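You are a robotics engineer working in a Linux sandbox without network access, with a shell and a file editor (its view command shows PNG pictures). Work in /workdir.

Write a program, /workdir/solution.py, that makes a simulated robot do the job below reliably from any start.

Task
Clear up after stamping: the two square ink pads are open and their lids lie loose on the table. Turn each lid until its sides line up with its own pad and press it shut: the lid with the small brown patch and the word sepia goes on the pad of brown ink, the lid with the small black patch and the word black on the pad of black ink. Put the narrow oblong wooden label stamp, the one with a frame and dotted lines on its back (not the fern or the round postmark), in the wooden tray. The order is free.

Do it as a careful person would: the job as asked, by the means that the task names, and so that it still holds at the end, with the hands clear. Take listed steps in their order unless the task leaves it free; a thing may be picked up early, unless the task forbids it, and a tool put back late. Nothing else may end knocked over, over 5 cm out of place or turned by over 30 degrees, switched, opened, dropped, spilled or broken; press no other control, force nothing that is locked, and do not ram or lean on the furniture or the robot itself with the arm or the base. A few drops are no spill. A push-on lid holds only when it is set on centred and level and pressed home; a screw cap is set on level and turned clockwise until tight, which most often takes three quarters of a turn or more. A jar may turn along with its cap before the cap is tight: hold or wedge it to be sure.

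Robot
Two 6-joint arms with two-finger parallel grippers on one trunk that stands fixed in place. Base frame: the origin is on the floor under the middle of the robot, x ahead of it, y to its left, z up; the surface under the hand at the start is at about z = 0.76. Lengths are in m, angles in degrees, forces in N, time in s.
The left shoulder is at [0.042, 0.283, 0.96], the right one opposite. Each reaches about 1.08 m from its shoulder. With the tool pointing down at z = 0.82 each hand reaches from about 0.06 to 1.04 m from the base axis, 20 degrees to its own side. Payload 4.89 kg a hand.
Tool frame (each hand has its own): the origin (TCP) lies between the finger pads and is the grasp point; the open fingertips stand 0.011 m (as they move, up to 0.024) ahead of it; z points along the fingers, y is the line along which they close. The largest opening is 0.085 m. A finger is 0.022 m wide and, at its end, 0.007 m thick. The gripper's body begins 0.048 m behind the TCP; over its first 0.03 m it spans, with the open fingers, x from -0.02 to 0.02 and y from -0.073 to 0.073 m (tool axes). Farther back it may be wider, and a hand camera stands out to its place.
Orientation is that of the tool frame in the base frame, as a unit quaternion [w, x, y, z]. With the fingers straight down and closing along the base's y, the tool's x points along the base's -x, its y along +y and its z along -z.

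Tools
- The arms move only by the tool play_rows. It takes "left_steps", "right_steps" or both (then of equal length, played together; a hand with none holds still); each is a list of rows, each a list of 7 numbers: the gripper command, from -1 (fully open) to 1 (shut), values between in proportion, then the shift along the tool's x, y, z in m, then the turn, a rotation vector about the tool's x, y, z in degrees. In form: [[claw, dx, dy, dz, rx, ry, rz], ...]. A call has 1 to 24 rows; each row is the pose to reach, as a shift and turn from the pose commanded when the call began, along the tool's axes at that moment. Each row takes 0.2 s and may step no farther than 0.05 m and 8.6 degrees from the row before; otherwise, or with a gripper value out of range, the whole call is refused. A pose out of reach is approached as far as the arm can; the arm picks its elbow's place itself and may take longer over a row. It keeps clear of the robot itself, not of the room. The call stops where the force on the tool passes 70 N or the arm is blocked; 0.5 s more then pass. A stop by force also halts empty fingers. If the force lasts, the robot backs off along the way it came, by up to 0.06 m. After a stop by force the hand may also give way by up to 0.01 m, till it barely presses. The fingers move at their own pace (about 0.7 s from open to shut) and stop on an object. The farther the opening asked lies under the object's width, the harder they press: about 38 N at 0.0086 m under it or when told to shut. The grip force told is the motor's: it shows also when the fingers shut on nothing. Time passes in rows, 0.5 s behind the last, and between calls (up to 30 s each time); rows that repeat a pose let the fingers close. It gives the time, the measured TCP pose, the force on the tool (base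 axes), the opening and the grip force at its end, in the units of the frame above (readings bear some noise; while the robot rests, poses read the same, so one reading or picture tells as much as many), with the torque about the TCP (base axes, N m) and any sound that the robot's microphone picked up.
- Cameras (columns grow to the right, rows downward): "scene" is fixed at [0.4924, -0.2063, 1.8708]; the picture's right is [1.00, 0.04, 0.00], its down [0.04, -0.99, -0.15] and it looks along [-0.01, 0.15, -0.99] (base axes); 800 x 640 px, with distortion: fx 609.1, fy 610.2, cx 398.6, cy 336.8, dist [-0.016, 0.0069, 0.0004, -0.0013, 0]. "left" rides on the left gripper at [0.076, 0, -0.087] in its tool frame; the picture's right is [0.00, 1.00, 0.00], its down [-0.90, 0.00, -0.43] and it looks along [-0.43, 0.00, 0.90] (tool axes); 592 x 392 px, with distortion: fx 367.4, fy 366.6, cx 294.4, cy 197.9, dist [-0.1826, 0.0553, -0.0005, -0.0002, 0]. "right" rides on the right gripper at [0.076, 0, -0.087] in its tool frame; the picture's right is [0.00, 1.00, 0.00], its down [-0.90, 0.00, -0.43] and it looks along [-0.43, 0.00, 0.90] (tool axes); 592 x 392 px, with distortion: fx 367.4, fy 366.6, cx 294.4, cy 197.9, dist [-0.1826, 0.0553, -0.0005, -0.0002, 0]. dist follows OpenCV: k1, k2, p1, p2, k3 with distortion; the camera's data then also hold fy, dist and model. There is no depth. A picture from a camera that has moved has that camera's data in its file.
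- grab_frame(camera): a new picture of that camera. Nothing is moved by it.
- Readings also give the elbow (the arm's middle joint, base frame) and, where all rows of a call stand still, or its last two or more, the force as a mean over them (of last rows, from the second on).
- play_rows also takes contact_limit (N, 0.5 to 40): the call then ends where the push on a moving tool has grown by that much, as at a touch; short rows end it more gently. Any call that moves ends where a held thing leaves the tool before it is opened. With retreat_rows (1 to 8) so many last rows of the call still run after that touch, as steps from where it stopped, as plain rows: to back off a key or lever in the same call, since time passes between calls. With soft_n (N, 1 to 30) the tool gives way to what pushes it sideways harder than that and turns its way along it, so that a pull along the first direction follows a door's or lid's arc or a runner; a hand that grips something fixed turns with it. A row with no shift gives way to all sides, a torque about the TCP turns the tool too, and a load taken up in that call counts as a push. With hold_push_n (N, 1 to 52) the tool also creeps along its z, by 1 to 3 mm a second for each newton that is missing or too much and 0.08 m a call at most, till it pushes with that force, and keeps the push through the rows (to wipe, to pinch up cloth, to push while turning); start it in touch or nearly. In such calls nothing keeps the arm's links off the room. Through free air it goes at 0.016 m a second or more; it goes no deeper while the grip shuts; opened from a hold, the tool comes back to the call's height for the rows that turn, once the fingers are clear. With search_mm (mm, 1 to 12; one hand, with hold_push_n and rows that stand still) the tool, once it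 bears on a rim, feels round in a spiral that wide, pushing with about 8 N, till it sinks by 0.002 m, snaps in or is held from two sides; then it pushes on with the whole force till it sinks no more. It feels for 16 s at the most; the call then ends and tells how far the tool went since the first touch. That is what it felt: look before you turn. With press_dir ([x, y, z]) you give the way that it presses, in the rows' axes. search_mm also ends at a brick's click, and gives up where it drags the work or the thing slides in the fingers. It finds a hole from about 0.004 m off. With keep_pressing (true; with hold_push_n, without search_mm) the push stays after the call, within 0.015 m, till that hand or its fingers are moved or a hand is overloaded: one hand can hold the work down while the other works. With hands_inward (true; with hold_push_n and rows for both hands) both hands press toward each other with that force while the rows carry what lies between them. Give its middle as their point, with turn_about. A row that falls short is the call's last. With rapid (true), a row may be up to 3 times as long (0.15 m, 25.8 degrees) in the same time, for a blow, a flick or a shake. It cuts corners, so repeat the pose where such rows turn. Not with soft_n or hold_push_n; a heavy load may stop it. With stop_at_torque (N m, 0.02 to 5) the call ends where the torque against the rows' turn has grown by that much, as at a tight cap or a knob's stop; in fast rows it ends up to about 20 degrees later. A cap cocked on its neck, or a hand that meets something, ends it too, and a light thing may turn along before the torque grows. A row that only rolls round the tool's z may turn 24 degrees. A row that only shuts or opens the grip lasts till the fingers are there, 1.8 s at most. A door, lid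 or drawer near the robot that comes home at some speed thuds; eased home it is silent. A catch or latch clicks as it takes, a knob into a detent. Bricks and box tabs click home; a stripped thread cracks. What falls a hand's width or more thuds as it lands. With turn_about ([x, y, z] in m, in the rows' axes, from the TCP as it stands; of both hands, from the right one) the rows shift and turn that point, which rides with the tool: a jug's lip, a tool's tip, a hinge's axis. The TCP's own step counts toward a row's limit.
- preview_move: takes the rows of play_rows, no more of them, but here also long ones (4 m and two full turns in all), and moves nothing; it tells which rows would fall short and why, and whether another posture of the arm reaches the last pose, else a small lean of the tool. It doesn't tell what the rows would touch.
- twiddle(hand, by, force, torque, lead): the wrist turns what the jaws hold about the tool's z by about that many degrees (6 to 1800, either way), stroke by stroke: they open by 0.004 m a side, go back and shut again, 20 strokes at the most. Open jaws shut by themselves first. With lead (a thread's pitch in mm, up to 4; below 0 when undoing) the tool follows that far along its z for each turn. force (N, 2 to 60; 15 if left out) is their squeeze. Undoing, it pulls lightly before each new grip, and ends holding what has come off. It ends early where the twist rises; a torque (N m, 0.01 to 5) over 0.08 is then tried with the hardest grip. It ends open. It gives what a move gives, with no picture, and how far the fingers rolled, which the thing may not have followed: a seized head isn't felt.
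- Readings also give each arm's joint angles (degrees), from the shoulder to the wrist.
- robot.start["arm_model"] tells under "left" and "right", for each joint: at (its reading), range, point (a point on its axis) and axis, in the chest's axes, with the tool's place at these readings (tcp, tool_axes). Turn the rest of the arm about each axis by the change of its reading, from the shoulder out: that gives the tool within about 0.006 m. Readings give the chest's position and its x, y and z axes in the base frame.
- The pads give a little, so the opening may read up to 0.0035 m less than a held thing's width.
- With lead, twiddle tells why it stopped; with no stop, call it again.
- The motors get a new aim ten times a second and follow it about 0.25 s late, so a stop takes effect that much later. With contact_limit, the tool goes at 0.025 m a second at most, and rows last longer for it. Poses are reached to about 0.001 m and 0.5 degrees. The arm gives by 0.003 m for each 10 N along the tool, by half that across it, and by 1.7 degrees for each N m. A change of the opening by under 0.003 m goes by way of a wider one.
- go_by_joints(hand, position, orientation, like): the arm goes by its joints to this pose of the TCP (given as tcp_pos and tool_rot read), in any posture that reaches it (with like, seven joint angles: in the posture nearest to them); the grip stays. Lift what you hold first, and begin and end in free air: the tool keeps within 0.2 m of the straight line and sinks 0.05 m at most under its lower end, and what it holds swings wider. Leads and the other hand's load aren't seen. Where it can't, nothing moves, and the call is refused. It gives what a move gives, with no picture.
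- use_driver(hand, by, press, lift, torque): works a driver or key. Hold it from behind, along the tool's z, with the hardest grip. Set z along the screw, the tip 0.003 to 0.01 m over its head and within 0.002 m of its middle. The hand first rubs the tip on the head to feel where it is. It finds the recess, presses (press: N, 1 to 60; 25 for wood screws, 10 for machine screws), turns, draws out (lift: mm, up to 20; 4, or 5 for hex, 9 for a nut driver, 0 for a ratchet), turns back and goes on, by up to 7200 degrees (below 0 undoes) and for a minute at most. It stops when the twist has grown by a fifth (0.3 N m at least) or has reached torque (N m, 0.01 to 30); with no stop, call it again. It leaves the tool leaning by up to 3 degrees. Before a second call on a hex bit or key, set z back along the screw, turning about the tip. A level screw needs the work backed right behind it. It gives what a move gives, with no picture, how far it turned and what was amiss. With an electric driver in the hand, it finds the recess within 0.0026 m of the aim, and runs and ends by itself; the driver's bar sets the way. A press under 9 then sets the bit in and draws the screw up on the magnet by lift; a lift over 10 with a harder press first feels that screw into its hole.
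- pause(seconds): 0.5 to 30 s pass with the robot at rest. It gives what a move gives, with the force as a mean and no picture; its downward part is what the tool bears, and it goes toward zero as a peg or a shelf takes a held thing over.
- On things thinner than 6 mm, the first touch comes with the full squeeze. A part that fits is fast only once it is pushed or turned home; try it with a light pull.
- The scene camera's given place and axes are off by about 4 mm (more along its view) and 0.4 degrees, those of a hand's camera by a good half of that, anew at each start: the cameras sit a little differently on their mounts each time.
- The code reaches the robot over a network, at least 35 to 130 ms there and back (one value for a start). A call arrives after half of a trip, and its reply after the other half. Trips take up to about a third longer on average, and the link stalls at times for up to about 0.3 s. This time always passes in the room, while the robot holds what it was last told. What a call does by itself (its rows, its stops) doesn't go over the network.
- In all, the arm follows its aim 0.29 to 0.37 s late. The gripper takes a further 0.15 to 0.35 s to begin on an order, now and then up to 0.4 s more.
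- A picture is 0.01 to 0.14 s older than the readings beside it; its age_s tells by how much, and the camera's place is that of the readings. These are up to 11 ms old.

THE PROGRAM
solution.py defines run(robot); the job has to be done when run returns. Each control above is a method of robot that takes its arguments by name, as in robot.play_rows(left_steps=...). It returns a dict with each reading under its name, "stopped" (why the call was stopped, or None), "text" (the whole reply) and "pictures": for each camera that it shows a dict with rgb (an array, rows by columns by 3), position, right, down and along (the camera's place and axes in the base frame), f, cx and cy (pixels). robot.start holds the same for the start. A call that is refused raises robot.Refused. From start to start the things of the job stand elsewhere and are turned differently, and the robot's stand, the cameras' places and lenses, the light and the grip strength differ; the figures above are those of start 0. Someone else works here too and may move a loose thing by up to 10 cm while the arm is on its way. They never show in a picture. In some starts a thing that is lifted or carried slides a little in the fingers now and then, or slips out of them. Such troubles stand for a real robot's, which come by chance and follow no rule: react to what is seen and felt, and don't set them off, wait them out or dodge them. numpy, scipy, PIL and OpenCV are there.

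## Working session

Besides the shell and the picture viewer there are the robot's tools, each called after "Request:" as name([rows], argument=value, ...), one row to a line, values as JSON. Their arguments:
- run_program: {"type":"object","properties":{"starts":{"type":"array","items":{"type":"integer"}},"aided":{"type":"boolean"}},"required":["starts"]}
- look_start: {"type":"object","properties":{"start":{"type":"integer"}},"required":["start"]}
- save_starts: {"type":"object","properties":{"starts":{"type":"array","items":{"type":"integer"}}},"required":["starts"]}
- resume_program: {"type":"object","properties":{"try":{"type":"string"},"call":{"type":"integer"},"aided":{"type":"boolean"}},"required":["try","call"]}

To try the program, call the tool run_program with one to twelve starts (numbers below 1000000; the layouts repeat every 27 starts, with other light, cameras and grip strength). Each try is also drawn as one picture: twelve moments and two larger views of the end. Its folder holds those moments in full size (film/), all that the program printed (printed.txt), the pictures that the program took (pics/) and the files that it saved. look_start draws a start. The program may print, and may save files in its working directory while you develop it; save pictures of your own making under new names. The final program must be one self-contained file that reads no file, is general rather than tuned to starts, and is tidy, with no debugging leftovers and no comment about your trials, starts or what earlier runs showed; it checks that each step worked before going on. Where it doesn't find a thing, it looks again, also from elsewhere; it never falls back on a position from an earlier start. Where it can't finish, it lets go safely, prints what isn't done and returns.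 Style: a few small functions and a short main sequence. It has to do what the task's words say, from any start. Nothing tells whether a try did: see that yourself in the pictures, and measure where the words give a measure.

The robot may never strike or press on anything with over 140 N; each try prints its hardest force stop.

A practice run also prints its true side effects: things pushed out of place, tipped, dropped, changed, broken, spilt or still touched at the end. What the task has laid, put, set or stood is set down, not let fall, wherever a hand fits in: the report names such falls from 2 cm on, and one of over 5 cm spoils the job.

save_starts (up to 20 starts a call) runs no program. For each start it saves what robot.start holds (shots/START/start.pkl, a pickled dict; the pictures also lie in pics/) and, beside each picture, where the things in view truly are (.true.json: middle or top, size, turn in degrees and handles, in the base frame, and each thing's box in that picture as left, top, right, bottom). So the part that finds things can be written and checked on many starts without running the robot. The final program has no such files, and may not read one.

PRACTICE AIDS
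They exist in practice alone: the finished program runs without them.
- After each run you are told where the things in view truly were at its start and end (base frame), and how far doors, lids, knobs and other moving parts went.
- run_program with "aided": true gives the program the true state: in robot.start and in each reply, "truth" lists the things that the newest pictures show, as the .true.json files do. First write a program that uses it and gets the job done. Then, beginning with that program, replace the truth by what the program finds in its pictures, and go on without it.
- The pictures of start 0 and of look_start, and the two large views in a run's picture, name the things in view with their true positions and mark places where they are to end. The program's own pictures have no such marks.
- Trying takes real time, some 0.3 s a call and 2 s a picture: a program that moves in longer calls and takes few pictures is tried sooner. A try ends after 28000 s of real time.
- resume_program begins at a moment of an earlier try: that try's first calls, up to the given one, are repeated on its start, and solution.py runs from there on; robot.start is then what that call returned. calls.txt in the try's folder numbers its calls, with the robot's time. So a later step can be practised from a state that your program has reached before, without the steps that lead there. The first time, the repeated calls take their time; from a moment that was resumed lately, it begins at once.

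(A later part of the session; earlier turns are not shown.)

View /workdir/dev/m2.png

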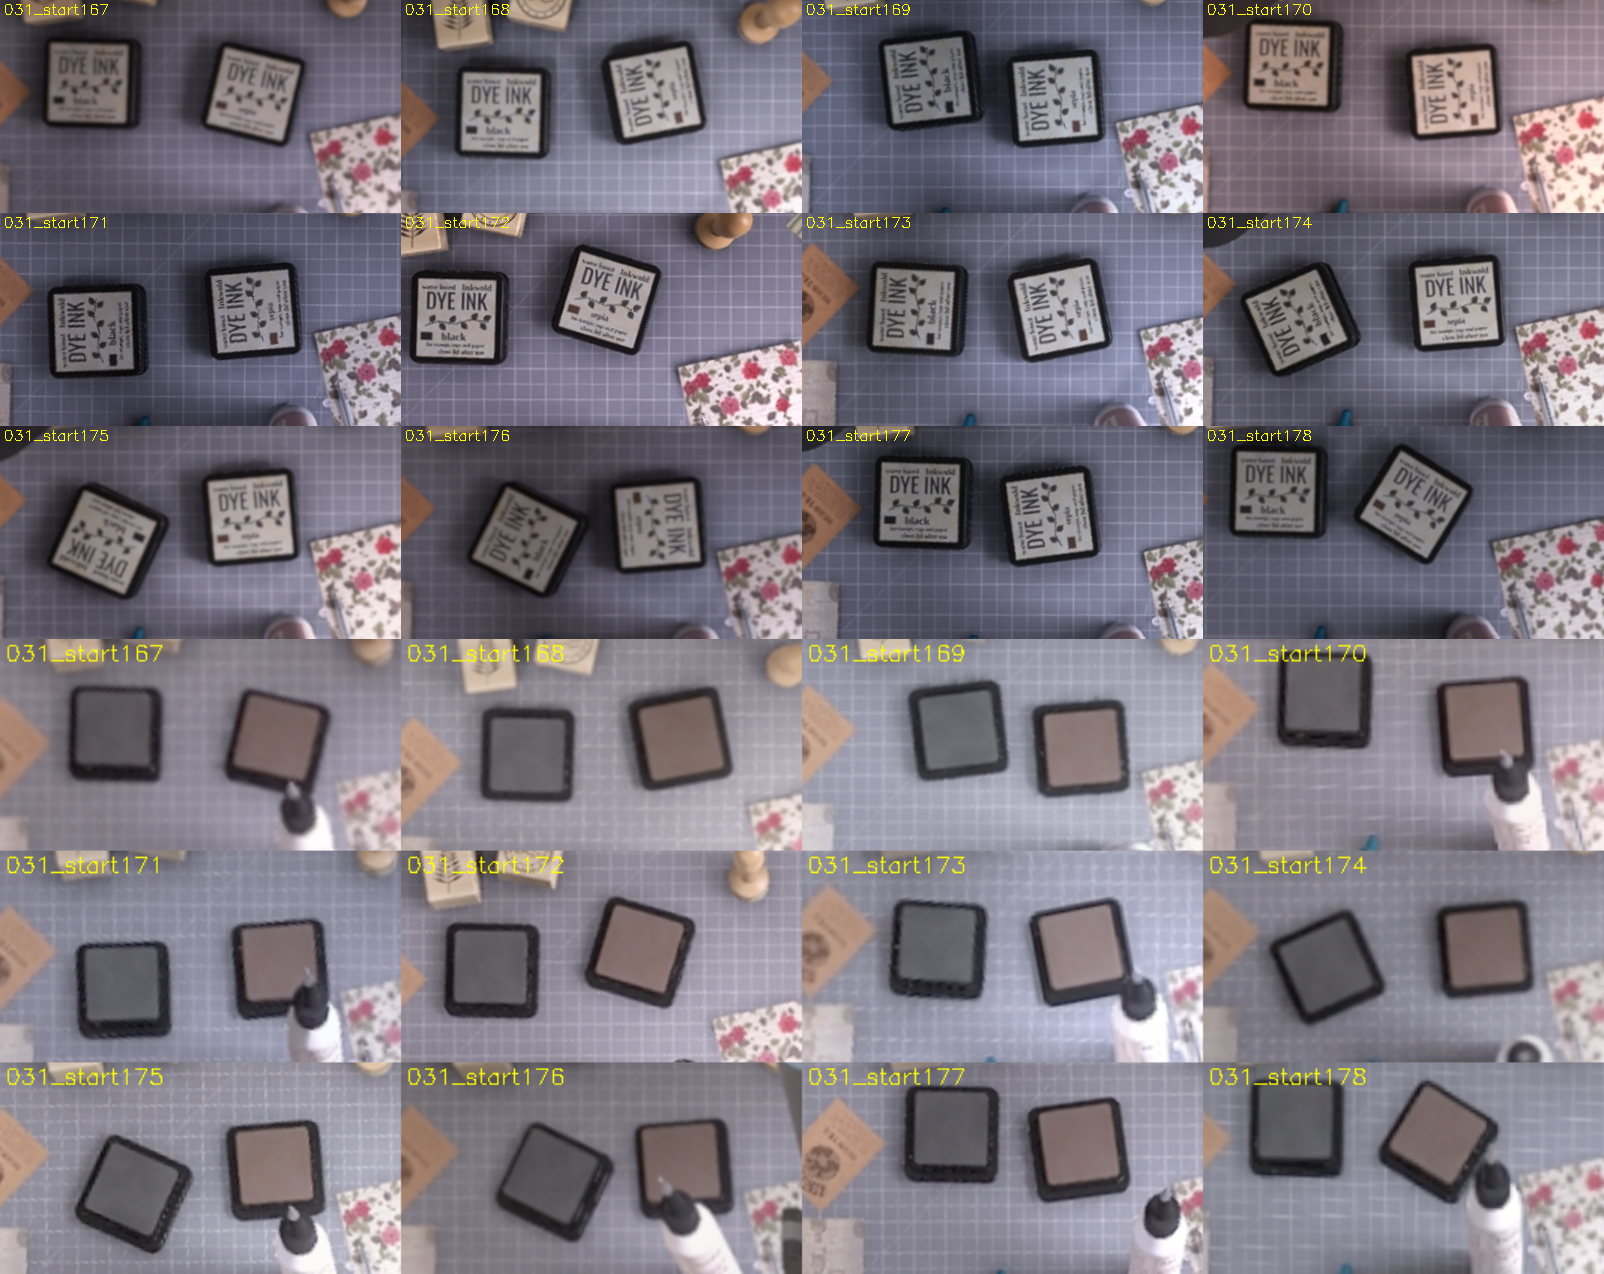

